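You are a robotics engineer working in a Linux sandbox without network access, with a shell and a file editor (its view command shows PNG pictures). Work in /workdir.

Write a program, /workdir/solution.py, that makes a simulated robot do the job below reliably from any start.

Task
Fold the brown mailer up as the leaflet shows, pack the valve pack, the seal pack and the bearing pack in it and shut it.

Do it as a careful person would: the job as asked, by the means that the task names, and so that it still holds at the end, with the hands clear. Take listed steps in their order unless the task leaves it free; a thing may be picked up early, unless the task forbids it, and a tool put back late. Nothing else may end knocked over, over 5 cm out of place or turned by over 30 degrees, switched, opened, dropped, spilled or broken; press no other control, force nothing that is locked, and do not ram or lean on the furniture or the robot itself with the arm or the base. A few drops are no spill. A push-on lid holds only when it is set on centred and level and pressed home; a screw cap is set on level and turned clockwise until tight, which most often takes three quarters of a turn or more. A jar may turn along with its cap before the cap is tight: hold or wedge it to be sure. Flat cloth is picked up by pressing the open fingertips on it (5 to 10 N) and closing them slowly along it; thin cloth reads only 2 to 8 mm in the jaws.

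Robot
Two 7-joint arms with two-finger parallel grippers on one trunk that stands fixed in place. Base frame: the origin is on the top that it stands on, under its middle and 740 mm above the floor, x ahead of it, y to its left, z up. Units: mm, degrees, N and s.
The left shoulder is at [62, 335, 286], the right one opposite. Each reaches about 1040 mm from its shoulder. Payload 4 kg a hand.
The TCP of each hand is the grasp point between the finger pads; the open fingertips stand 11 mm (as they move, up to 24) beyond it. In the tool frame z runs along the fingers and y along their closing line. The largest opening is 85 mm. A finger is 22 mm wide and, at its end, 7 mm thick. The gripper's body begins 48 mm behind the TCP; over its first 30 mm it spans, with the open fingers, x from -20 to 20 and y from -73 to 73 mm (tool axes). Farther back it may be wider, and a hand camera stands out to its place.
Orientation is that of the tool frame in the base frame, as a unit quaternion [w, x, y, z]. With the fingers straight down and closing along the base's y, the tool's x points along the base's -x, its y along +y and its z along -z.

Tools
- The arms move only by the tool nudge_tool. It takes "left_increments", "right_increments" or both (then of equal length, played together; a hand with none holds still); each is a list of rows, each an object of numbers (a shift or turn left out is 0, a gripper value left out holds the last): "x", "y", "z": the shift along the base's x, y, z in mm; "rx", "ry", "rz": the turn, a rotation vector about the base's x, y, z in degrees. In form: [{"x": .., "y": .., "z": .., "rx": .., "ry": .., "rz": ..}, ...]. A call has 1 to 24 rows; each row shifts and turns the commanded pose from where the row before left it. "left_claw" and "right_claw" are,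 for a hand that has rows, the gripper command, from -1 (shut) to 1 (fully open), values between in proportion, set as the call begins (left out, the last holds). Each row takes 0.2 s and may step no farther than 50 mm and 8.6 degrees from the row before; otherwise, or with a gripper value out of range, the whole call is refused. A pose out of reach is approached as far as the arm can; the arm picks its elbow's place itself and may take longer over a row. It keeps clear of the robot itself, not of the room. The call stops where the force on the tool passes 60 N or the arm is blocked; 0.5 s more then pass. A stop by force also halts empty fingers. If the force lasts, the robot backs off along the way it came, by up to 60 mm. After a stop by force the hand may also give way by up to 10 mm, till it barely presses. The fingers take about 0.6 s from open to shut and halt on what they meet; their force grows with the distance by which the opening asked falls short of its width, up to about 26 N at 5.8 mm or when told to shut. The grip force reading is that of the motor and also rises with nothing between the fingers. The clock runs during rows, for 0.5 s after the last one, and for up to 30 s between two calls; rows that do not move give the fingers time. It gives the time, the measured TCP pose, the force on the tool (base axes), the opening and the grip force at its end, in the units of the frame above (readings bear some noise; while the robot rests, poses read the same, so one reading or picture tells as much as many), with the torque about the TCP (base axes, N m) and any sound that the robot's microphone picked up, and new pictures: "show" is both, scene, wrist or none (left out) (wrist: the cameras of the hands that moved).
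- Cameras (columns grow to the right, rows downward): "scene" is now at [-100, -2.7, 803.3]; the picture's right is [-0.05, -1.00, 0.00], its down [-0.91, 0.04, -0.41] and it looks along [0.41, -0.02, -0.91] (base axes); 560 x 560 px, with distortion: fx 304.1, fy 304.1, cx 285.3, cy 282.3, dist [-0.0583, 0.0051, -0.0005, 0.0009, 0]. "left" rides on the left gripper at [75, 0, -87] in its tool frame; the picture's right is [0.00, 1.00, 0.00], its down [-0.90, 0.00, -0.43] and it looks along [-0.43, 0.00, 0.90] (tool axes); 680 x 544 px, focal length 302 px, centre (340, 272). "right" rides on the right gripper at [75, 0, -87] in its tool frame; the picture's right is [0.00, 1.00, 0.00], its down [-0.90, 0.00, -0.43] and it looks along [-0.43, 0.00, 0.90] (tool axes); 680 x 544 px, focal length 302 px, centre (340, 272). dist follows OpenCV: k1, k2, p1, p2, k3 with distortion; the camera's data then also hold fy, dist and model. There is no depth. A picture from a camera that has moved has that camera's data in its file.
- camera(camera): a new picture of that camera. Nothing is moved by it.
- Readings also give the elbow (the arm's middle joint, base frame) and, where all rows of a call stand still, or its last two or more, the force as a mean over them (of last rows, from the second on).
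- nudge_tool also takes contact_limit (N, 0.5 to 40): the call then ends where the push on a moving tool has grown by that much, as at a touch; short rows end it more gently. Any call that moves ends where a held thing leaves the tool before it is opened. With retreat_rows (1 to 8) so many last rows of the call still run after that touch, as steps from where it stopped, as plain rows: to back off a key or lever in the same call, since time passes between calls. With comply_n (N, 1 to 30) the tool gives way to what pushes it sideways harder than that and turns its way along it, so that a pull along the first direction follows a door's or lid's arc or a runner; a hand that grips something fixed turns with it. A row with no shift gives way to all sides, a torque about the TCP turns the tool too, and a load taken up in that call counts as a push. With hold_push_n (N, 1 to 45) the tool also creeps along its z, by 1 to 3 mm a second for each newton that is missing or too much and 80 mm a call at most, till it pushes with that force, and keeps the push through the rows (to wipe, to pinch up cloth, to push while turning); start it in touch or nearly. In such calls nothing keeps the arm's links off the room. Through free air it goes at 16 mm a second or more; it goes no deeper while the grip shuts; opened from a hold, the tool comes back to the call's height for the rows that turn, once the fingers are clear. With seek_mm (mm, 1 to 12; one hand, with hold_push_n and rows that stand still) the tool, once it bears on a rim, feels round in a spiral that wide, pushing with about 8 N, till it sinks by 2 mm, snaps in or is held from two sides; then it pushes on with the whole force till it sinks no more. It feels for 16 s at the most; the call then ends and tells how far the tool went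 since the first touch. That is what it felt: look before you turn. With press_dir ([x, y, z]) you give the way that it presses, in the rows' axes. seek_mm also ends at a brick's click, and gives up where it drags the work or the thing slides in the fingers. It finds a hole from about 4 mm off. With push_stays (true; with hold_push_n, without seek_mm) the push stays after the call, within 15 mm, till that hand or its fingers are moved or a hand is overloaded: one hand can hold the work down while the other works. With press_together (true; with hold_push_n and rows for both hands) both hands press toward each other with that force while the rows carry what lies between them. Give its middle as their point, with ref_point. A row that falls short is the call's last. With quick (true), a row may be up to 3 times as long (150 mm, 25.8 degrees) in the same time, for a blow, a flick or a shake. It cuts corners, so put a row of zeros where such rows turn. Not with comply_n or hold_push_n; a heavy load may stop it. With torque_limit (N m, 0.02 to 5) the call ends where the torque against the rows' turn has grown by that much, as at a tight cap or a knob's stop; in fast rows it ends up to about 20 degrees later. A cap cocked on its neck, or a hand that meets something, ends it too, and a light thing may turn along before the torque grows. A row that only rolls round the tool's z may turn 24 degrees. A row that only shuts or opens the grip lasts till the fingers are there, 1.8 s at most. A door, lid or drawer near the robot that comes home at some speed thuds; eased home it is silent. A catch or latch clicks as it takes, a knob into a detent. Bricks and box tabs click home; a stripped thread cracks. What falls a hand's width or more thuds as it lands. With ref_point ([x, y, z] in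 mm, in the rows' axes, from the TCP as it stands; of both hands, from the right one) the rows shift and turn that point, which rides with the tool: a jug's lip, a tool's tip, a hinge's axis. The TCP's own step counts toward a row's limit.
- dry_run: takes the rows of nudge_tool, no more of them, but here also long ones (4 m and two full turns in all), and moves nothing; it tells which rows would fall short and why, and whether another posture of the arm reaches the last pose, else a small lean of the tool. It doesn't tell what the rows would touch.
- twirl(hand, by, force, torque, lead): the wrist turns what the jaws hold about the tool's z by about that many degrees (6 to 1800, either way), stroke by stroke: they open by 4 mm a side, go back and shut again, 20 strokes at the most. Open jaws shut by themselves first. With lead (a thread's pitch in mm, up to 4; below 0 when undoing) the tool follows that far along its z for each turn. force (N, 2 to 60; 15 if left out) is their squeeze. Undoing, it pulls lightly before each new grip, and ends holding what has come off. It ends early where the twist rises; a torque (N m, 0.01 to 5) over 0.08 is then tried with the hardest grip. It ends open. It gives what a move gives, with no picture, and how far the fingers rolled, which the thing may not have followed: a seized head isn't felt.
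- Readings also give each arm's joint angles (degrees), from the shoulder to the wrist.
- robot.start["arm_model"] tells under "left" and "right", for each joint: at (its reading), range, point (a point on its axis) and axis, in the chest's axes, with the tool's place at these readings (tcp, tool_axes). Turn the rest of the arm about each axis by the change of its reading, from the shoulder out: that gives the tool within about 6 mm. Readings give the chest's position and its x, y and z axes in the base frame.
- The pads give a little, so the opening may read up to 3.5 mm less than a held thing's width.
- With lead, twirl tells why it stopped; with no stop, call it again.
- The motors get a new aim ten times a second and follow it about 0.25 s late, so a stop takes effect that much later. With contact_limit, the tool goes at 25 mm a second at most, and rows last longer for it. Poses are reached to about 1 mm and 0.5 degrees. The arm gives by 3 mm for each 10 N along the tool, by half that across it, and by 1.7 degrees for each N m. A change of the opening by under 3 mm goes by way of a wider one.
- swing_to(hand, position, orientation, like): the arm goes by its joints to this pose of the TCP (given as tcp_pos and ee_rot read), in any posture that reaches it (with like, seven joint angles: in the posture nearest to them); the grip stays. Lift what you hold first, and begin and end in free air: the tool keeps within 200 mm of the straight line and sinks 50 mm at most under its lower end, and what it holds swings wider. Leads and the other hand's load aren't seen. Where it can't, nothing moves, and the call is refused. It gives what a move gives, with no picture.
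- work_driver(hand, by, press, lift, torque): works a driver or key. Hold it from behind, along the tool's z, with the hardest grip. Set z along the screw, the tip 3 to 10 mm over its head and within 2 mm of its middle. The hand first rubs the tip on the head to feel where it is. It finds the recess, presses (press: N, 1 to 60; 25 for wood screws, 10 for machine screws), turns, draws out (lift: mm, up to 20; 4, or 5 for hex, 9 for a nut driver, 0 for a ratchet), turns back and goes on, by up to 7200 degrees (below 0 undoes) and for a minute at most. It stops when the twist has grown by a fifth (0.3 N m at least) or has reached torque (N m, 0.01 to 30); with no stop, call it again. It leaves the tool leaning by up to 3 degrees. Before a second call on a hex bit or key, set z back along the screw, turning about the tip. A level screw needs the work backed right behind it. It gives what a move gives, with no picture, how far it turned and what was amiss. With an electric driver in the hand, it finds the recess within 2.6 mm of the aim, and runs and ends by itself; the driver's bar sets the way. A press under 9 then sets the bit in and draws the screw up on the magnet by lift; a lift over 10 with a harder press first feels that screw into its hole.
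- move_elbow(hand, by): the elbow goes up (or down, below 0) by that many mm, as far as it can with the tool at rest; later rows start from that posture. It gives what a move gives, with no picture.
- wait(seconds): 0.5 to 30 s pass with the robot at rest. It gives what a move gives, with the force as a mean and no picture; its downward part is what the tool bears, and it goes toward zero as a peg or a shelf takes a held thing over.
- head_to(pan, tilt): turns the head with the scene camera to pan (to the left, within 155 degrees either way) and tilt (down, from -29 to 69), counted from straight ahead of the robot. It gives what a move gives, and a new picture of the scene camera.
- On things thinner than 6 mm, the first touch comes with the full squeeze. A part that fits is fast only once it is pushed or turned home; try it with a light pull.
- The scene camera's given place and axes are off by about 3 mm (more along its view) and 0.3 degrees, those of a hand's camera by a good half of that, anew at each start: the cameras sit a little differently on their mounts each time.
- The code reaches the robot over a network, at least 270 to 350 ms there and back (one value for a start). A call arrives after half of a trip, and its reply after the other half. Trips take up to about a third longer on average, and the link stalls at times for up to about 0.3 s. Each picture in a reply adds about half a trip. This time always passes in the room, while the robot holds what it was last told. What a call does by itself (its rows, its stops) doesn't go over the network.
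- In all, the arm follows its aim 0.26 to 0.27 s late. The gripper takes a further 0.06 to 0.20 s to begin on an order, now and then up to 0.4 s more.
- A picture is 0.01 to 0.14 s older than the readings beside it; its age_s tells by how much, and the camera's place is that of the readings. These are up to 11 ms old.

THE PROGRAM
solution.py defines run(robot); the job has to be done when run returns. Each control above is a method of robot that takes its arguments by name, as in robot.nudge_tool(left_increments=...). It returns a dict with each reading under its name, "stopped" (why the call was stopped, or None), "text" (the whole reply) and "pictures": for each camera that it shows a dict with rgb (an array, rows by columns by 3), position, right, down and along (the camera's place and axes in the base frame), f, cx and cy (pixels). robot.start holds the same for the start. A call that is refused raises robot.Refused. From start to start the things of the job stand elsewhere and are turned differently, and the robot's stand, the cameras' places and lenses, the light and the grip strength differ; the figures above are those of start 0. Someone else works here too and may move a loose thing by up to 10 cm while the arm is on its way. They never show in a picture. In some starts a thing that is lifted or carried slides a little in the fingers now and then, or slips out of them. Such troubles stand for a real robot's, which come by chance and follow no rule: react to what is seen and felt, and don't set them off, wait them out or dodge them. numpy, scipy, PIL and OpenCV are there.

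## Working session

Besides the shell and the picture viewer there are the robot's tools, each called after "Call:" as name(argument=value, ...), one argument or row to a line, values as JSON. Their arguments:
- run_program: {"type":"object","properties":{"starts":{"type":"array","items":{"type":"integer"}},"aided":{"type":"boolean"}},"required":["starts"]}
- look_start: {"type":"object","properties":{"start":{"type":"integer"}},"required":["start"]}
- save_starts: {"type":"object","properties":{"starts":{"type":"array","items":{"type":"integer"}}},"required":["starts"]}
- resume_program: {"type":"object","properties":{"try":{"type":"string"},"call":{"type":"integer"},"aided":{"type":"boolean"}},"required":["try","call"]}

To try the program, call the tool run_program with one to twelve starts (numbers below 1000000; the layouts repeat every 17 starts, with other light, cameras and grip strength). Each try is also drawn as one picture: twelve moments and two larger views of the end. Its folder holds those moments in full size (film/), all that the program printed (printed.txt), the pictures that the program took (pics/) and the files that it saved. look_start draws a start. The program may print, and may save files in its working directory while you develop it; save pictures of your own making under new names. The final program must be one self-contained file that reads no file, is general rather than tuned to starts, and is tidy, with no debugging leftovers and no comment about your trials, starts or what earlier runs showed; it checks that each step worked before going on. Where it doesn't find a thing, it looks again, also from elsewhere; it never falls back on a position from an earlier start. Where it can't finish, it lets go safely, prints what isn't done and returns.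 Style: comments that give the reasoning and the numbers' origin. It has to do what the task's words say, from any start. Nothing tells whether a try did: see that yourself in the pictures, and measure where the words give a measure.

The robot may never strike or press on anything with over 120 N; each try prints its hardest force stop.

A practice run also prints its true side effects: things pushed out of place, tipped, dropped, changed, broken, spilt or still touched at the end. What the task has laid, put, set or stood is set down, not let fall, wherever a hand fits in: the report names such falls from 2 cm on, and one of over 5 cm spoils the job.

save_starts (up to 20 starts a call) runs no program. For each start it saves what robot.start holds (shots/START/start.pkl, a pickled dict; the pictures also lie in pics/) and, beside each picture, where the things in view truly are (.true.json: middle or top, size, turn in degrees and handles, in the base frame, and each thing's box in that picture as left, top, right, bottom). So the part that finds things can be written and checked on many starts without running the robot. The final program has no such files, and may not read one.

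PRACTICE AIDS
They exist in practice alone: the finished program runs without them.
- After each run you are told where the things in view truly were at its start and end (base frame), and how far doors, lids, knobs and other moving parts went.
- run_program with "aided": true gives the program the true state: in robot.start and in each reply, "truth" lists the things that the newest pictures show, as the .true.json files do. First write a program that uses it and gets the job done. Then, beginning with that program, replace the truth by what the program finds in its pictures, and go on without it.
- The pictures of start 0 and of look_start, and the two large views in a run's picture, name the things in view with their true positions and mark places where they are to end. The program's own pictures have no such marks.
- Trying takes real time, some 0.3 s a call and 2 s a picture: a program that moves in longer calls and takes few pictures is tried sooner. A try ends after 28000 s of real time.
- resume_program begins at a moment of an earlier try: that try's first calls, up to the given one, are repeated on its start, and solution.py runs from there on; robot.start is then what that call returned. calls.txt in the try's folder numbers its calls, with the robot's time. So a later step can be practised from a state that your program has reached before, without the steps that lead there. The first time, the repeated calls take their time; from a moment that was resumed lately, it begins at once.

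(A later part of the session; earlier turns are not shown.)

```bash
cd /workdir; cat dev/core.py
```

```text
import collections
import contextlib
import functools
import itertools
import re

import cv2
import numpy as np
from scipy.linalg import block_diag
from scipy.spatial.distance import cdist
from scipy.spatial.transform import Rotation

HANDS = ("left", "right")
OTHER = {"left": "right", "right": "left"}
U, V, W = np.eye(3)


# ---------------------------------------------------------------- geometry

def sin(deg):
    return np.sin(np.radians(deg))


def cos(deg):
    return np.cos(np.radians(deg))


def unit(v):
    v = np.asarray(v, float)
    return v / np.linalg.norm(v)


def turn(axis, deg):
    """Rotation matrix about a unit axis (Rodrigues)."""
    x, y, z = axis
    k = np.array([[0, -z, y], [z, 0, -x], [-y, x, 0]], float)
    return np.eye(3) + sin(deg) * k + (1 - cos(deg)) * k @ k


def frame(z, x):
    """Tool axes with the fingers along z and the camera's side toward x."""
    z = unit(z)
    x = unit(np.asarray(x, float) - z * (z @ x))
    return np.column_stack([x, np.cross(z, x), z])


def heading(deg):
    return np.array([cos(deg), sin(deg), 0.0])


def wrap(deg):
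    return (deg + 180) % 360 - 180


def between(a, b, t):
    """The pose (place, axes) at share t of the way from pose a to pose b."""
    step = Rotation.from_matrix(b[1] @ a[1].T).as_rotvec()
    return a[0] + t * (b[0] - a[0]), Rotation.from_rotvec(t * step).as_matrix() @ a[1]


def shifted(pose, shift):
    return pose[0] + shift, pose[1]


def drawn(pose, mm):
    """The pose drawn back along the fingers."""
    return pose[0] - mm * pose[1][:, 2], pose[1]


def stack(poses):
    return np.array([p[0] for p in poses]), np.array([p[1] for p in poses])


def gap(a, b):
    """Shift (mm) and turn (degrees) from pose a to pose b."""
    c = (np.trace(b[1] @ a[1].T) - 1) / 2
    return np.linalg.norm(b[0] - a[0]), np.degrees(np.arccos(np.clip(c, -1, 1)))


def refine(poses, mm, deg):
    """The same path with no step over mm or deg."""
    out = [poses[0]]
    for a, b in zip(poses, poses[1:]):
        shift, angle = gap(a, b)
        n = int(max(1, np.ceil(shift / mm), np.ceil(angle / deg)))
        out += [between(a, b, k / n) for k in range(1, n)] + [b]
    return out


# -------------------------------------------------------------- the mailer
# Mailer frame: origin under the floor's middle, u along the floor, v toward
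# the lid, w up. Outlines are those of the flat blank in mm, measured in
# rectified hand-camera pictures. The card is 3 mm thick and bends about its
# middle layer.

CARD = 3.0
HINGE_W = CARD / 2
FLOOR_U, FLOOR_V = 108.0, 66.5
WALL_U, FRONT_V, BACK_V = 105.3, 129.5, 129.2
OUTER_U, TOP_U, INNER_U = 171.7, 178.0, 239.0
LID_U, LID_V, WING_U, TUCK_V = 97.0, 259.0, 150.7, 315.5


def mirrored(half):
    return half + [(-u, v) for u, v in half[::-1]]


def make_panels():
    """name: (parent, point on the crease, axis that folds it inward, outline).

    The floor's own angle tips the whole mailer about the back wall's crease."""
    panels = {
        "floor": (None, (0, FLOOR_V), -U, mirrored([(FLOOR_U, -FLOOR_V), (FLOOR_U, FLOOR_V)])),
        "front": ("floor", (0, -FLOOR_V), -U, mirrored(
            [(4, -120.3), (8.5, -124), (10, -FRONT_V), (WALL_U, -FRONT_V), (WALL_U, -FLOOR_V)])),
        "back": ("floor", (0, FLOOR_V), U, mirrored([(WALL_U, FLOOR_V), (WALL_U, BACK_V)])),
        "lid": ("back", (0, BACK_V), U, mirrored([(LID_U, BACK_V), (LID_U, LID_V)])),
        "tuck": ("lid", (0, LID_V), U, mirrored(
            [(92.5, LID_V), (92.5, 298), (90, 306.5), (84, 313), (76, TUCK_V)])),
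    }
    ear = [(WALL_U, 70.3), (163.5, 70.3), (167.3, 74), (167.3, 111.5), (143, 124.5), (WALL_U, 127.3)]
    tabs = [(INNER_U, 22.5), (242, 24.5), (242, 45.5), (INNER_U, 47.5)]
    inner = [(INNER_U, 60.7), (TOP_U, 63.2)]
    sides = {
        "front ear": ("front", WALL_U, [(u, -v) for u, v in ear]),
        "back ear": ("back", WALL_U, ear),
        "outer": ("floor", FLOOR_U, [(FLOOR_U, -67.5), (OUTER_U, -67.5), (OUTER_U, 67.5), (FLOOR_U, 67.5)]),
        "top": ("outer", OUTER_U, [(OUTER_U, -63.3), (TOP_U, -63.3), (TOP_U, 63.3), (OUTER_U, 63.3)]),
        "inner": ("top", TOP_U, [(u, -v) for u, v in (tabs + inner)[::-1]] + tabs + inner),
        "wing": ("lid", LID_U, [(LID_U, 131.5), (110, 135), (125, 146), (138, 162), (WING_U, 186),
                                (WING_U, 233.5), (LID_U, 251.5)]),
    }
    for s in (1, -1):
        for name, (parent, at, outline) in sides.items():
            parent = parent if parent in panels else (parent, s)
            panels[name, s] = (parent, (s * at, 0), -s * V, [(s * u, v) for u, v in outline])
    return panels


def fill(outline, pitch):
    """Points on a flat outline and inside it, about pitch apart, in the middle layer."""
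    ring = np.array(outline, np.float32)
    points = [a + (b - a) * t for a, b in zip(ring, np.roll(ring, -1, 0))
              for t in np.arange(0, 1, 1 / np.ceil(np.linalg.norm(b - a) / pitch))]
    low, high = ring.min(0), ring.max(0)
    points += [(u, v) for u in np.arange(low[0], high[0], pitch) for v in np.arange(low[1], high[1], pitch)
               if cv2.pointPolygonTest(ring, (float(u), float(v)), True) > pitch / 2]
    return np.column_stack([np.array(points), np.full(len(points), HINGE_W)])


def rim(outline, pitch):
    """Points along a flat outline, clear of its corners, and the way along it at each."""
    ring = np.column_stack([outline, np.full(len(outline), HINGE_W)])
    sides = [(a, b - a, int(np.linalg.norm(b - a) / pitch)) for a, b in zip(ring, np.roll(ring, -1, 0))]
    return np.array([(a + side * (k + 0.5) / n, unit(side)) for a, side, n in sides for k in range(n)]).swapaxes(0, 1)


PANELS = make_panels()
EARS = [(name, s) for s in (1, -1) for name in ("back ear", "front ear")]
PANEL_POINTS = {name: fill(panel[3], 10) for name, panel in PANELS.items()}
PANEL_RIMS = {name: rim(panel[3], 6) for name, panel in PANELS.items()}


def line_of(name):
    """A panel and those that it hangs on."""
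    return [name, *line_of(PANELS[name][0])] if name else []


class Mailer:
    """Where the mailer lies and how far each crease is folded (degrees)."""

    def __init__(self, x, y, yaw, folds=None):
        self.x, self.y, self.yaw = x, y, yaw
        self.origin = np.array([x, y, 0.0])
        self.axes = turn(W, yaw)
        self.folds = {name: 0.0 for name in PANELS} | (folds or {})
        self.placed = {}

    def folded(self, folds):
        return Mailer(self.x, self.y, self.yaw, self.folds | folds)

    def rolled(self):
        """How many of the inner walls have been rolled in."""
        return sum(int(self.folds["top", s] > 75) for s in (1, -1))

    def moved(self, x, y, yaw):
        box = Mailer(x, y, yaw)
        box.folds, box.placed = self.folds, self.placed
        return box

    def panel(self, name):
        """Turn and shift that take a point of the flat blank to the mailer frame."""
        if name not in self.placed:
            parent, at, axis, _ = PANELS[name]
            axes, shift = self.panel(parent) if parent else (np.eye(3), np.zeros(3))
            fold, at = turn(axis, self.folds[name]), np.array([*at, HINGE_W])
            self.placed[name] = axes @ fold, shift + axes @ (at - fold @ at)
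        return self.placed[name]

    def on(self, name, flat):
        axes, shift = self.panel(name)
        return np.asarray(flat, float) @ axes.T + shift

    def carry(self, name, pose):
        """Where a hand is that grips a panel, given its pose on the flat blank."""
        return self.on(name, pose[0]), self.panel(name)[0] @ pose[1]

    def to_base(self, points):
        return np.asarray(points, float) @ self.axes.T + self.origin

    def from_base(self, points):
        return (np.asarray(points, float) - self.origin) @ self.axes

    def place(self, pose):
        """A pose of the mailer frame in the base frame."""
        return self.to_base(pose[0]), self.axes @ pose[1]

    def local(self, pose):
        return self.from_base(pose[0]), self.axes.T @ pose[1]

    def points(self, without=()):
        return np.vstack([self.on(n, p) for n, p in PANEL_POINTS.items() if n not in without])

    def faces(self):
        """Both faces of every panel as outlines in the base frame."""
        return [self.to_base(self.on(name, [(*corner, w) for corner in panel[3]]))
                for name, panel in PANELS.items() for w in (0, CARD)]

    def rims(self):
        """Points on all panels' rims in the base frame, with the way along the rim, the panel's normal and its number."""
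        rows = []
        for k, (name, (points, along)) in enumerate(PANEL_RIMS.items()):
            axes = self.axes @ self.panel(name)[0]
            rows.append((self.to_base(self.on(name, points)), along @ axes.T, axes[:, 2] + 0 * along, np.full(len(along), k)))
        return map(np.concatenate, zip(*rows))

    def crease(self, name):
        """A crease's axis and a point on it, in the base frame."""
        _, at, axis, _ = PANELS[name]
        return self.axes @ self.panel(name)[0] @ axis, self.to_base(self.on(name, (*at, HINGE_W)))


# ---------------------------------------------------------------- the robot

PAD_X, PAD_T = 11.0, 7.0


def reach(opening):
    """How far the fingertips stand beyond the TCP: the pads ride on a 57.5 mm link."""
    return np.sqrt(57.5 ** 2 - (opening / 2 - 5.5) ** 2) - 33.3


END = reach(0) * W


@functools.lru_cache
def hand_boxes(opening):
    """The hand as boxes (middles, half sizes) in the tool frame, measured in pictures of it."""
    y, z, out = opening / 2, reach(opening), opening / 85
    boxes = [(-20, 20, -42, 42, -104, -48), (-38, 38, -38, 38, -160, -103), (-57, -30, -20, 20, -121, -83),
             (62, 101, -22, 22, -117, -80), (35, 85, -46, 46, -175, -135), (35, 70, -8, 8, -128, -100),
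             (-43, 43, -43, 43, -330, -160)]
    for x, y0, y1, z0, z1 in [(PAD_X, y, y + PAD_T, z - 37, z), (PAD_X, y, y + 13, z - 40, z - 6),
                              (14, y, y + 22, z - 44, z - 25), (15, y, y + 33, z - 58, z - 42),
                              (20, y * 0.6, 48 + 28 * out, z - 76, z - 58),
                              (20, 0, 64 + 10 * out, -78 - 15 * out, z - 76)]:
        boxes += [(-x, x, y0, y1, z0, z1), (-x, x, -y1, -y0, z0, z1)]
    boxes = np.array(boxes, float)
    return (boxes[:, ::2] + boxes[:, 1::2]) / 2, (boxes[:, 1::2] - boxes[:, ::2]) / 2


CORNERS = np.array(list(itertools.product((-1, 1), repeat=3)), float)


def hand_corners(pose, opening, spare=0.0):
    middles, halves = hand_boxes(opening)
    corners = (middles[:, None] + (halves[:, None] + spare) * CORNERS).reshape(-1, 3)
    return corners @ np.swapaxes(pose[1], -1, -2) + pose[0][..., None, :]


def near_hand(pose, points):
    local = (points - pose[0]) @ pose[1]
    return local[(np.abs(local - (20, 0, -150)) < (105, 100, 200)).all(1)]


def boxes_gap(points, middles, halves):
    """Least distance from the points to the boxes, up to 25."""
    beyond = np.abs(points[:, None] - middles) - halves
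    return (np.linalg.norm(np.maximum(beyond, 0), axis=2) + np.minimum(beyond.max(2), 0)).min(initial=25.0)


def hand_gap(pose, opening, points):
    return boxes_gap(near_hand(pose, points), *hand_boxes(opening))


def hand_and_jaws_gap(pose, opening, points):
    """The second is the gap to the room between the fingers, which they may close on."""
    near = near_hand(pose, points)
    return boxes_gap(near, *hand_boxes(opening)), boxes_gap(near, END - 36 * W, (PAD_X, opening / 2 + PAD_T, 36))


def hand_overlap(pose, opening, points, way):
    """How far the hand has to go along a way to be clear of the points that are in it or just ahead."""
    middles, halves = hand_boxes(opening)
    way = -way @ pose[1] + 1e-9
    offset = middles - near_hand(pose, points)[:, None]
    enter = ((offset - halves * np.sign(way)) / way).max(2)
    leave = ((offset + halves * np.sign(way)) / way).min(2)
    return leave[enter < np.minimum(leave, 20)].max(initial=0.0)


class Arm:
    """One arm as a shoulder, elbow and wrist with the elbow kept up; good to a few degrees.

    Its methods take one pose or arrays of them."""

    def __init__(self, start, hand):
        model = start["arm_model"][hand]
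        chest, origin = np.array(start["chest axes"]).T, np.array(start["chest position"])
        point = np.array(model["point"]) @ chest.T + origin
        self.shoulder = np.array([*point[0, :2], point[1, 2]])
        self.upper = np.linalg.norm(point[3] - point[1])
        self.fore = np.linalg.norm(point[5] - point[3])
        self.tool = np.linalg.norm(np.array(model["tcp"]) - model["point"][5])
        self.limits = np.array(model["range"], float)
        # The two arms are mirror images, so their roll joints count opposite ways.
        sense = np.sign(model["axis"][0][2])
        self.signs = np.array([sense, 1, -sense, 1, -sense, 1, -sense])

    def joints(self, pose):
        """Joint angles for a TCP pose; out of reach, those of the straight arm."""
        place, axes = pose
        way = place - self.tool * axes[..., 2] - self.shoulder
        far = np.linalg.norm(way, axis=-1)
        bend = np.arccos(np.clip((far ** 2 - self.upper ** 2 - self.fore ** 2) / (2 * self.upper * self.fore), -1, 1))
        swing = np.arctan2(way[..., 1], way[..., 0])
        lean = np.arccos(way[..., 2] / far) - np.arctan2(self.fore * np.sin(bend), self.upper + self.fore * np.cos(bend))
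        x, y, z = np.moveaxis(axes, -2, 0)
        s, c, sf, cf = (f(a)[..., None] for a in (swing, lean + bend) for f in (np.sin, np.cos))
        under, across, along = cf * (c * x + s * y) - sf * z, c * y - s * x, sf * (c * x + s * y) + cf * z
        return self.signs * np.degrees(np.stack(
            [swing, lean, 0 * lean, bend, np.arctan2(across[..., 2], under[..., 2]),
             np.arccos(np.clip(along[..., 2], -1, 1)), np.arctan2(-along[..., 1], along[..., 0])], -1))

    def pose(self, joints):
        q = joints * self.signs
        upper = Rotation.from_euler("ZY", q[..., :2], degrees=True).as_matrix()
        fore = Rotation.from_euler("ZY", q[..., :2] + q[..., 2:4] * (0, 1), degrees=True).as_matrix()
        axes = fore @ Rotation.from_euler("ZYZ", q[..., 4:] + (0, 0, 180), degrees=True).as_matrix()
        return self.shoulder + self.upper * upper[..., 2] + self.fore * fore[..., 2] + self.tool * axes[..., 2], axes

    def slack(self, q):
        """Way left to the nearest joint limit or to a straight elbow or wrist, roughly in mm at the hand."""
        limits = np.minimum(q - self.limits[:, 0], self.limits[:, 1] - q) * (3, 3, 3, 5, 3, 3, 1.5)
        slack = np.minimum(limits.min(-1), np.minimum(2 * (q[..., 3] - 25), 3 * (q[..., 5] - 8)))
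        # Along a path, a roll joint that jumps by half a turn has run through its end stop.
        if q.ndim > 1:
            slack[..., 1:][np.abs(np.diff(q, axis=-2)).max(-1) > 150] = -100
        return slack

    def elbow(self, q):
        swing, lean = q[..., 0] * self.signs[0], q[..., 1]
        return self.shoulder + self.upper * np.stack([sin(lean) * cos(swing), sin(lean) * sin(swing), cos(lean)], -1)

    def balls(self, pose, q, opening):
        """The whole arm as balls (x, y, z, radius), from its foot to the fingers."""
        place, axes = pose
        chain = [self.shoulder * (1, 1, 0.1) + 0 * place, self.shoulder + 0 * place, self.elbow(q),
                 place - self.tool * axes[..., 2], place - 150 * axes[..., 2]]
        links = [a + (b - a) * k / n for a, b, n in zip(chain, chain[1:], (5, 8, 7, 5)) for k in range(n)]
        y, z = opening / 2, reach(opening)
        hand = np.array([(0, 0, -150, 42), (0, 0, -120, 42), (0, 0, -75, 32), (-44, 0, -102, 26),
                         (82, 0, -98, 28), (60, 24, -155, 30), (60, -24, -155, 30)]
                        + [(0, s * a, b, r) for s in (1, -1) for a, b, r in
                           [(48 + y / 4, -68, 24), (y + 16, z - 52, 21), (y + 6, z - 26, 14), (y + 4, z - 8, 13)]])
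        middles = np.concatenate([np.stack(links, -2), hand[:, :3] @ np.swapaxes(axes, -1, -2) + place[..., None, :]], -2)
        # The links are 46 mm round; the shoulder's and elbow's housings stand out farther.
        radii = np.array([65 if k in (5, 13) else 46 for k in range(len(links))] + list(hand[:, 3]))
        return np.concatenate([middles, radii[:, None] + 0 * middles[..., :1]], -1)


def ball_gap(arms, other):
    """Gap from each of a stack of ball sets to all the other balls."""
    other = other.reshape(-1, 4)
    apart = (cdist(arms[..., :3].reshape(-1, 3), other[:, :3]) - other[:, 3]).min(1)
    return (apart.reshape(arms.shape[:-1]) - arms[..., 3]).min(-1)


def post_gap(points):
    """Distance to the head's post: a foot 50 mm round the origin and a rod that leans back."""
    x, y, z = np.moveaxis(points, -1, 0)
    foot = np.sqrt((x - 10) ** 2 + y ** 2 + np.maximum(z - 90, 0) ** 2) - 50
    return np.minimum(foot, np.hypot(x + (z - 100) / 5, y) - 30)
```

```bash
cd /workdir; cat dev/place.py; grep -n "class Room" -A75 dev/see.py
```

```text
# ---------------------------------------------------------------- choosing

# The wrist's place among an arm's balls, and the height from which a pack is approached.
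WRIST, HOVER = 20, 85.0
Pairing = collections.namedtuple("Pairing", "score hand plan hold", defaults=[None])
# Room (mm) to leave round the card: as planned, and when the mailer turns out a little otherwise. Obstacles are drawn 8 mm too big.
AT_A_PINCH = (8, -6)
# The poses of a tipping plan during which the other hand holds the back wall.
HELD = slice(2 + len(LEFT_OFF), 2 + len(LEFT_OFF) + len(TIP_UP))
Tow = collections.namedtuple("Tow", "grip way aside")


def twist(plan, hold):
    """Cost of pushing past the holding finger: the blank turns under it at about 0.9 N m."""
    if plan.push is None:
        return 0
    lever = np.cross(plan.poses[1][0] - hold.poses[-1][0], plan.push)[2]
    return (BITE_N * lever / 220) ** 2


class Chooser:
    """Picks the plans that the arms can follow in this room, and the places on the table where they can."""

    def __init__(self, rig, room):
        self.rig, self.room = rig, room
        flat = Mailer(0, 0, 0)
        self.prising, self.tipping = prising_up(flat, "front"), tipping(flat)
        self.grips = [Pairing(0, hand, plan) for plan in front_grips(flat.folded({"back": 76})) for hand in HANDS]

    def ranked(self, hand, plans, paths):
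        """(score, plan, balls) for the plans whose stacked paths this arm can follow, best first."""
        if not plans:
            return []
        arm = self.rig.arms[hand]
        room, balls = self.rig.survey(hand, paths, plans[0].opening)
        room = np.minimum(room.min(1), 30)
        way = np.abs(arm.joints((paths[0][:, 0], paths[1][:, 0])) - arm.joints(self.rig.aim[hand])).max(1)
        score = room - [plan.cost for plan in plans] - way / 40
        return [(score[k], plans[k], balls[k]) for k in np.argsort(-score) if room[k] > 0]

    def pairings(self, step, box, held=lambda hand, hold: False, shared=slice(None)):
        """The ways in which one arm works while the other holds (through the shared part of the plan), best first."""
        # A press beyond the table's edge would tip the mailer.
        holding = [hold for hold in step.holds if self.room.table.inside(box.to_base(hold.poses[-1][0])) > 12]
        if not (step.plans and holding):
            return []
        paths, rests = placed(box, [plan.poses for plan in step.plans]), placed(box, [hold.poses[-1:] for hold in holding])
        found = []
        for hand in HANDS:
            helps = self.ranked(OTHER[hand], holding, rests)
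            if not helps:
                continue
            still = np.array([balls[0] for *_, balls in helps])
            for score, plan, balls in self.ranked(hand, step.plans, paths)[:12]:
                gaps = ball_gap(still, balls[shared][::-2])
                # Crossed wrists can trap each other between the card and the post.
                crossed = (still[:, WRIST, 1] - balls[shared][:, WRIST, 1].mean()) * (1 if hand == "left" else -1)
                options = [Pairing(score + own - 30 + min(g - 25, 0) + 12 * held(OTHER[hand], hold) - twist(plan, hold)
                                   - max(c + 30, 0) / 6, hand, plan, hold)
                           for (own, hold, _), g, c in zip(helps, gaps, crossed) if g > 2]
                found += sorted(options, key=lambda option: -option.score)[:1]
        return sorted(found, key=lambda option: -option.score)

    def card_gap(self, states):
        """Least distance from the card to the fixed things. Flat, it slides under the post and the arms' feet."""
        points = np.vstack([state.to_base(state.points()[::5]) for state in states])
        raised = points[points[:, 2] > 15]
        feet = cdist(raised[:, :2], [arm.shoulder[:2] for arm in self.rig.arms.values()]) - 55
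        return min(self.room.gap(points).min(), post_gap(raised).min(initial=99), feet.min(initial=99))

    def can_slide(self, way, spare=8):
        """Whether the card stays well on the table and keeps clear, or as clear as it starts."""
        return (all(self.room.table.inside(state.to_base(MIDDLE)) > 25 for state in way)
                and self.card_gap(way[1:]) > min(self.card_gap(way[:1]) - 1, spare))

    def work_places(self):
        """Places for the folding, easiest first, as a rehearsal finds; the search grows less choosy as it goes on.

        Both arms reach all sides best with the lid toward the robot, 345 mm out."""
        steps = list(rehearsal())
        shapes, found = [box for box, _ in steps[::4]], []
        pressed = [(u, v, 0) for u in (-FLOOR_U, FLOOR_U) for v in (-20, FLOOR_V)]
        places = sorted(itertools.product(range(285, 426, 20), range(-320, 321, 40), range(42, 139, 12)),
                        key=lambda place: np.linalg.norm(np.subtract(place, (345, 0, 90)) * (2, 1, 3)))
        places = (place for place in places if self.room.table.inside(Mailer(*place).to_base(pressed)).min() > 0
                  and self.card_gap([shape.moved(*place) for shape in shapes]) > 8)
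        least = 250
        for count, place in enumerate(places):
            loss = 0
            for k, (box, step) in enumerate(steps):
                loss += min((max(20 - way.score, 0) ** 2 / 20 for way in self.pairings(step, box.moved(*place))), default=np.inf)
                if loss > least:
                    steps.insert(0, steps.pop(k))
                    break
            else:
                least = loss
                found.insert(0, Mailer(*place))
            if least < 12 + count / 5:
                break
        return found

    def tips(self, box, least=0):
        """Pairings for tipping the floor here; the holding hand leaves when the floor stands upright."""
        return [way for way in self.pairings(self.tipping, box, shared=HELD) if way.score > least and any(self.waits(box, way))]

    def waits(self, box, way):
        """Places for the holding hand to wait in while the other goes on tipping."""
        return self.rig.asides(OTHER[way.hand], self.rig.survey(way.hand, box.place(stack(way.plan.poses[HELD.stop:])), 0)[1])

    def can_leave(self, box, way):
        """Whether the holding hand finds a way out past the upright floor and the other arm."""
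        upright = tipping_states(box)[len(TIP_UP) - 1]
        other = self.rig.survey(way.hand, box.place(stack(way.plan.poses[HELD][-1:])), 0)[1]
        return any(self.rig.free_path(OTHER[way.hand], box.place(way.hold.poses[0]), aside, other, upright.to_base(upright.points()), 0)
                   for aside in itertools.islice(self.waits(box, way), 2))

    def tipping_places(self, work):
        """Places for tipping the floor and the best way at each, nearest first: the lid, rising with it, has to miss the post."""
        states = tipping_states(work)[-7:]
        places = [Mailer(*work.to_base((u, v, 0))[:2], work.yaw + spin)
                  for u in range(-280, 281, 35) for v in range(-90, 121, 15) for spin in range(-75, 76, 15)]
        for box in sorted(places, key=lambda box: apart(box, work)):
            way = [state.moved(box.x, box.y, box.yaw) for state in states]
            if (self.room.table.inside(box.to_base([(-FLOOR_U, 50, 0), (FLOOR_U, 50, 0)])).min() > 10
                    and self.card_gap(way[1:3]) > 10 and self.card_gap(way) > 10
                    and (tips := self.tips(box)) and self.tow(way[-1], work, self.grips)):
                yield box, tips[0]

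    def places(self, box):
        """Where to do the folding and where to tip the floor: the easier and the shorter the ways, the better."""
        for work in self.work_places():
            options = []
            for tip, way in self.tipping_places(work):
                options.append((min(way.score, 14) - apart(tip, work) / 25 - apart(tip, box) / 100, tip, way))
                if way.score >= 14 or len(options) > 24:
                    break
            for _, tip, way in sorted(options, key=lambda option: -option[0])[:8]:
                if self.can_leave(tip, way):
                    return work, tip
        raise Trouble("there is no room to work on the mailer")

    def tow(self, box, goal, grips, spares=(8,)):
        """The first way found of drawing the blank to the goal by its front wall with one of these grips."""
        bows = [(0, 0)] + [far * heading(deg)[:2] for far in (50, 110) for deg in range(0, 360, 45)]
        for spare, bow, long_way in itertools.product(spares, bows, (False, True)[:1 + (abs(wrap(goal.yaw - box.yaw)) > 140)]):
            way, options = towed(box.folded({"front": CARRIED}), goal, bow, long_way), []
            for grip in grips if self.can_slide(way, spare) else []:
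                approach, carrying, *leaving = grip.plan.poses[:2 + len(LEFT_OFF)]
                path = [box.place(approach), *(state.place(carrying) for state in way), *map(goal.place, leaving)]
                for score, _, balls in self.ranked(grip.hand, [grip.plan], tuple(part[None] for part in stack(path))):
                    options.append((score + grip.score, score, grip, balls))
            for _, score, grip, balls in sorted(options, key=lambda option: -option[0]):
                aside = self.rig.parked(OTHER[grip.hand], balls)
                if aside and score > spare - 8:
                    return Tow(grip, way, aside)

    def hauls(self, box, tip, work):
        """Tows to try in turn. On the way to the tipping place, grips that also serve there come first."""
        for grips in [self.grips] if tip is None else [self.tips(tip, -12), self.grips if apart(box, tip) > 20 else []]:
            for _ in range(4):
                tow = grips and self.tow(box, tip or work, grips, AT_A_PINCH)
                if not tow:
                    break
                if not tow.grip.hold or self.can_leave(tip, tow.grip):
                    yield tow
                grips = [grip for grip in grips if grip is not tow.grip]

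    def direct_way(self, box, goal):
        """The states of a tow to the goal, if the front wall is up or can be prised up here."""
        if box.folds["front"] < 40:
            lifted = [box.folded({"front": a}) for a in (40, 80, 115)]
            if self.card_gap(lifted) < min(self.card_gap([box]) - 1, 4) or not self.pairings(self.prising, box):
                return None
        tow = self.tow(box, goal, self.grips)
        return tow and tow.way

    def swing(self, box, goal):
        """(pivot, angle, states) for a turn of the flat blank after which it can be towed, or at least lies nearer."""
        pivots = [(u, v) for u in (-80, 0, 80) for v in (-40, 30, 100, 170, 235)] + [(u, 0) for u in (-205, -145, 145, 205)]
        turns = []
        for pivot, sense in itertools.product(pivots, (1, -1)):
            way = [box]
            for angle in range(10 * sense, 151 * sense, 10 * sense):
                way = way + [swung(box, pivot, angle)]
                if not self.can_slide([box, way[-1]]):
                    break
                turns.append((pivot, angle, way))
        nearer = None
        for pivot, angle, way in sorted(turns, key=lambda item: apart(item[2][-1], goal))[:150]:
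            onward = self.direct_way(way[-1], goal)
            if (onward or not nearer) and any(option.score > 0 for option in self.pairings(swinging(box, pivot, angle), box)):
                if onward:
                    return pivot, angle, way + onward
                nearer = pivot, angle, way
        return nearer

    def carries(self, pack, targets, box):
        """(hand, grasp, target) for the ways of moving a pack to one of these poses, best first."""
        walls, options = box.to_base(box.points(without=["floor"])), []
        targets = [(rank, (place, axes @ turn(W, spin))) for rank, (place, axes) in enumerate(targets) for spin in (0, 180)]
        for hand, grasp, (rank, target) in itertools.product(HANDS, grasps(pack), targets):
            take, down = within(pack.pose(), grasp.poses[0]), within(target, grasp.poses[0])
            paths = [stack([shifted(pose, HOVER * W), pose]) for pose in (take, down)]
            room = min(self.rig.survey(hand, path, grasp.opening)[0].min() for path in paths)
            if room > 0 and hand_gap(down, grasp.jaws[0] + 10, walls) > -1 and hand_gap(take, grasp.opening, walls) > -1:
                joints = [self.rig.arms[hand].joints(pose) for pose in (take, down)]
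                options.append((min(room, 30) - grasp.cost - abs(joints[0] - joints[1]).max() / 20 - rank, hand, grasp, target))
        return [option[1:] for option in sorted(options, key=lambda option: -option[0])]

    def spare_places(self, pack, taken):
        """Poses on the table, well clear of the taken cells, where a hand can grip the pack upright: near it, and rather in front."""
        places = MAP[::8, ::8].reshape(-1, 2)
        places = places[(self.room.table.inside(places) > 70) & (read(cv2.distanceTransform(1 - taken, cv2.DIST_L2, 5), places) * CELL > 60)]
        found = []
        for x, y in sorted(places, key=lambda place: np.hypot(*(place - pack[:2])) + max(120 - place[0], 0)):
            for hand, arm in self.rig.arms.items():
                out = unit((x, y, 0) - arm.shoulder * (1, 1, 0))
                pose = np.array([x, y, 0]), frame(W, out)
                if self.rig.survey(hand, stack([put(pose[0] + w * W, frame(-W, out)) for w in (90, 8)]), 70)[0].min() > 25:
                    found.append(pose)
            if len(found) > 9:
                break
        return found


def apart(one, other):
    """How far the floor's farthest corner is from where it is in the other state."""
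    corners = CORNERS * (FLOOR_U, FLOOR_V, 0)
    return np.linalg.norm(one.to_base(corners) - other.to_base(corners), axis=1).max()


def swept_by(states, mm):
    """The cells of the map within so many mm of the card in these states."""
    return grown(painted([face for state in states for face in state.faces()[::2]]), round(mm / CELL)).astype(np.uint8)


def placed(box, paths):
    """Paths of equal length in the mailer frame as stacked poses in the base frame."""
    return box.place(tuple(map(np.array, zip(*map(stack, paths)))))
327:class Room:
328-    """The table, the leaflet that stands at its back and the walls that may stand round it."""
329-
330-    def __init__(self, views, table, box):
331-        self.table = table
332-        other = mapped(views, lambda view: ~view.table & ~view.robot & (view.light > 200))
333-        other = other > mapped(views, lambda view: view.table & ~view.hidden) + 0.5
334-        other = opened(other & (table.inside(MAP) > 8) & ~grown(painted(box.faces()), 3), 7)
335-        # Glare can bleach the table too, but only the leaflet has brown drawings on it.
336-        brown = mapped(views, lambda view: view.card & ~view.robot) > 0.5
337-        patches = [patch for patch in blobs(other, 5000) if read(brown, patch).sum() * CELL ** 2 > 500]
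338-        hulls = [cv2.convexHull(np.vstack(patches).astype(np.float32))[:, 0]] if patches else []
339-        self.open = (table.inside(MAP) > 0) & ~grown(painted(hulls), 3)
340-        self.back = table.axes[:, 1] * np.sign(table.local(hulls[0].mean(0) if hulls else 2 * table.middle - box.origin[:2])[1])
341-        self.leaflets = []
342-        for hull in hulls:
343-            # It stands on the long side of its patch that faces the table's front. It is 420 mm wide, hidden or not,
344-            # and the shadow under it takes some 10 mm off the patch.
345-            corners = cv2.approxPolyDP(hull, 9, True)[:, 0]
346-            sides = [(a, b) for a, b in zip(corners, np.roll(corners, -1, 0)) if ((a + b) / 2 - hull.mean(0)) @ self.back < 0]
347-            a, b = max(sides, key=lambda side: abs(np.subtract(*side) @ table.axes[:, 0]) - abs(np.subtract(*side) @ self.back))
348-            rear = unit((b - a) @ [[0, 1], [-1, 0]])
349-            rear *= np.sign(rear @ self.back)
350-            self.leaflets.append(((a + b) / 2 - 10 * rear, rear, 210 + abs(420 - np.linalg.norm(b - a)) / 2))
351-
352-    def gap(self, points):
353-        """Distance to the walls and to the leaflet, an A3 board that leans back by 27 degrees.
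354-
355-        A wall is taken to stand at the table's back and 170 mm beyond each end;
356-        the front is where a person would stand."""
357-        places, z = points[..., :2] - self.table.middle, points[..., 2]
358-        gap = np.minimum(self.table.half[1] + 20 - places @ self.back, self.table.half[0] + 170 - abs(places @ self.table.axes[:, 0]))
359-        for foot, rear, half in self.leaflets:
360-            places = points[..., :2] - foot
361-            beyond = np.stack([abs(places @ (rear[1], -rear[0])) - half, z * sin(27) - places @ rear * cos(27), z - 270])
362-            gap = np.minimum(gap, np.linalg.norm(np.maximum(beyond, 0), axis=0) + np.minimum(beyond.max(0), 0))
363-        return gap
364-
365-
366-# --------------------------------------------------------------- the packs
367-
368-PACK_SIZES = {"valve pack": (85, 40, 20), "seal pack": (60, 45, 17), "bearing pack": (75, 35, 17)}
369-
370-
371-class Pack(collections.namedtuple("Pack", "x y yaw size base")):
372-    """A pack as it lies: size is its length, width and height that way up, base the height that it lies on."""
373-
374-    def pose(self):
375-        return np.array([self.x, self.y, self.base]), turn(W, self.yaw)
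376-
377-    def corners(self, spare=0.0):
378-        middle = (self.x, self.y, self.base + self.size[2] / 2)
379-        return CORNERS * (np.divide(self.size, 2) + (spare, spare, 0)) @ turn(W, self.yaw).T + middle
380-
381-    def points(self):
382-        grid = np.stack(np.meshgrid(*(np.linspace(-a / 2, a / 2, 2 + int(a / 10)) for a in self.size)), -1).reshape(-1, 3)
383-        return grid @ turn(W, self.yaw).T + (self.x, self.y, self.base + self.size[2] / 2)
384-
385-
386-def likeness(view, name):
387-    """How much each pixel looks like this pack: its own colour counts fully, its white label less."""
388-    blue = (view.blue > 0.2) & ~view.table
389-    plain = ~(blue | view.yellow | view.card | view.table)
390-    if name == "bearing pack":
391-        # Its dark rim is so thin that from afar it only darkens the table's green.
392-        own = grown(plain, 2) & (view.light < 0.85 * cv2.blur(view.light, (21, 21)))
393-        plain = grown(plain, 1)
394-    else:
395-        own = blue if name == "valve pack" else view.yellow
396-    # Blurred into the label, yellow takes on the card's colour.
397-    plain |= view.card & grown(own, 3) & (name == "seal pack")
398-    return np.where(view.hidden, 0, np.where(own, 1, np.where(plain, 0.8, -1))).astype(np.float32), own
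399-
400-
401-def fit_pack(views, name, seeds, base=0.0, tumbled=False):
402-    """The pack near one of the seeds whose outline takes in most of its colours, and how sure that is (0 to 1)."""
```

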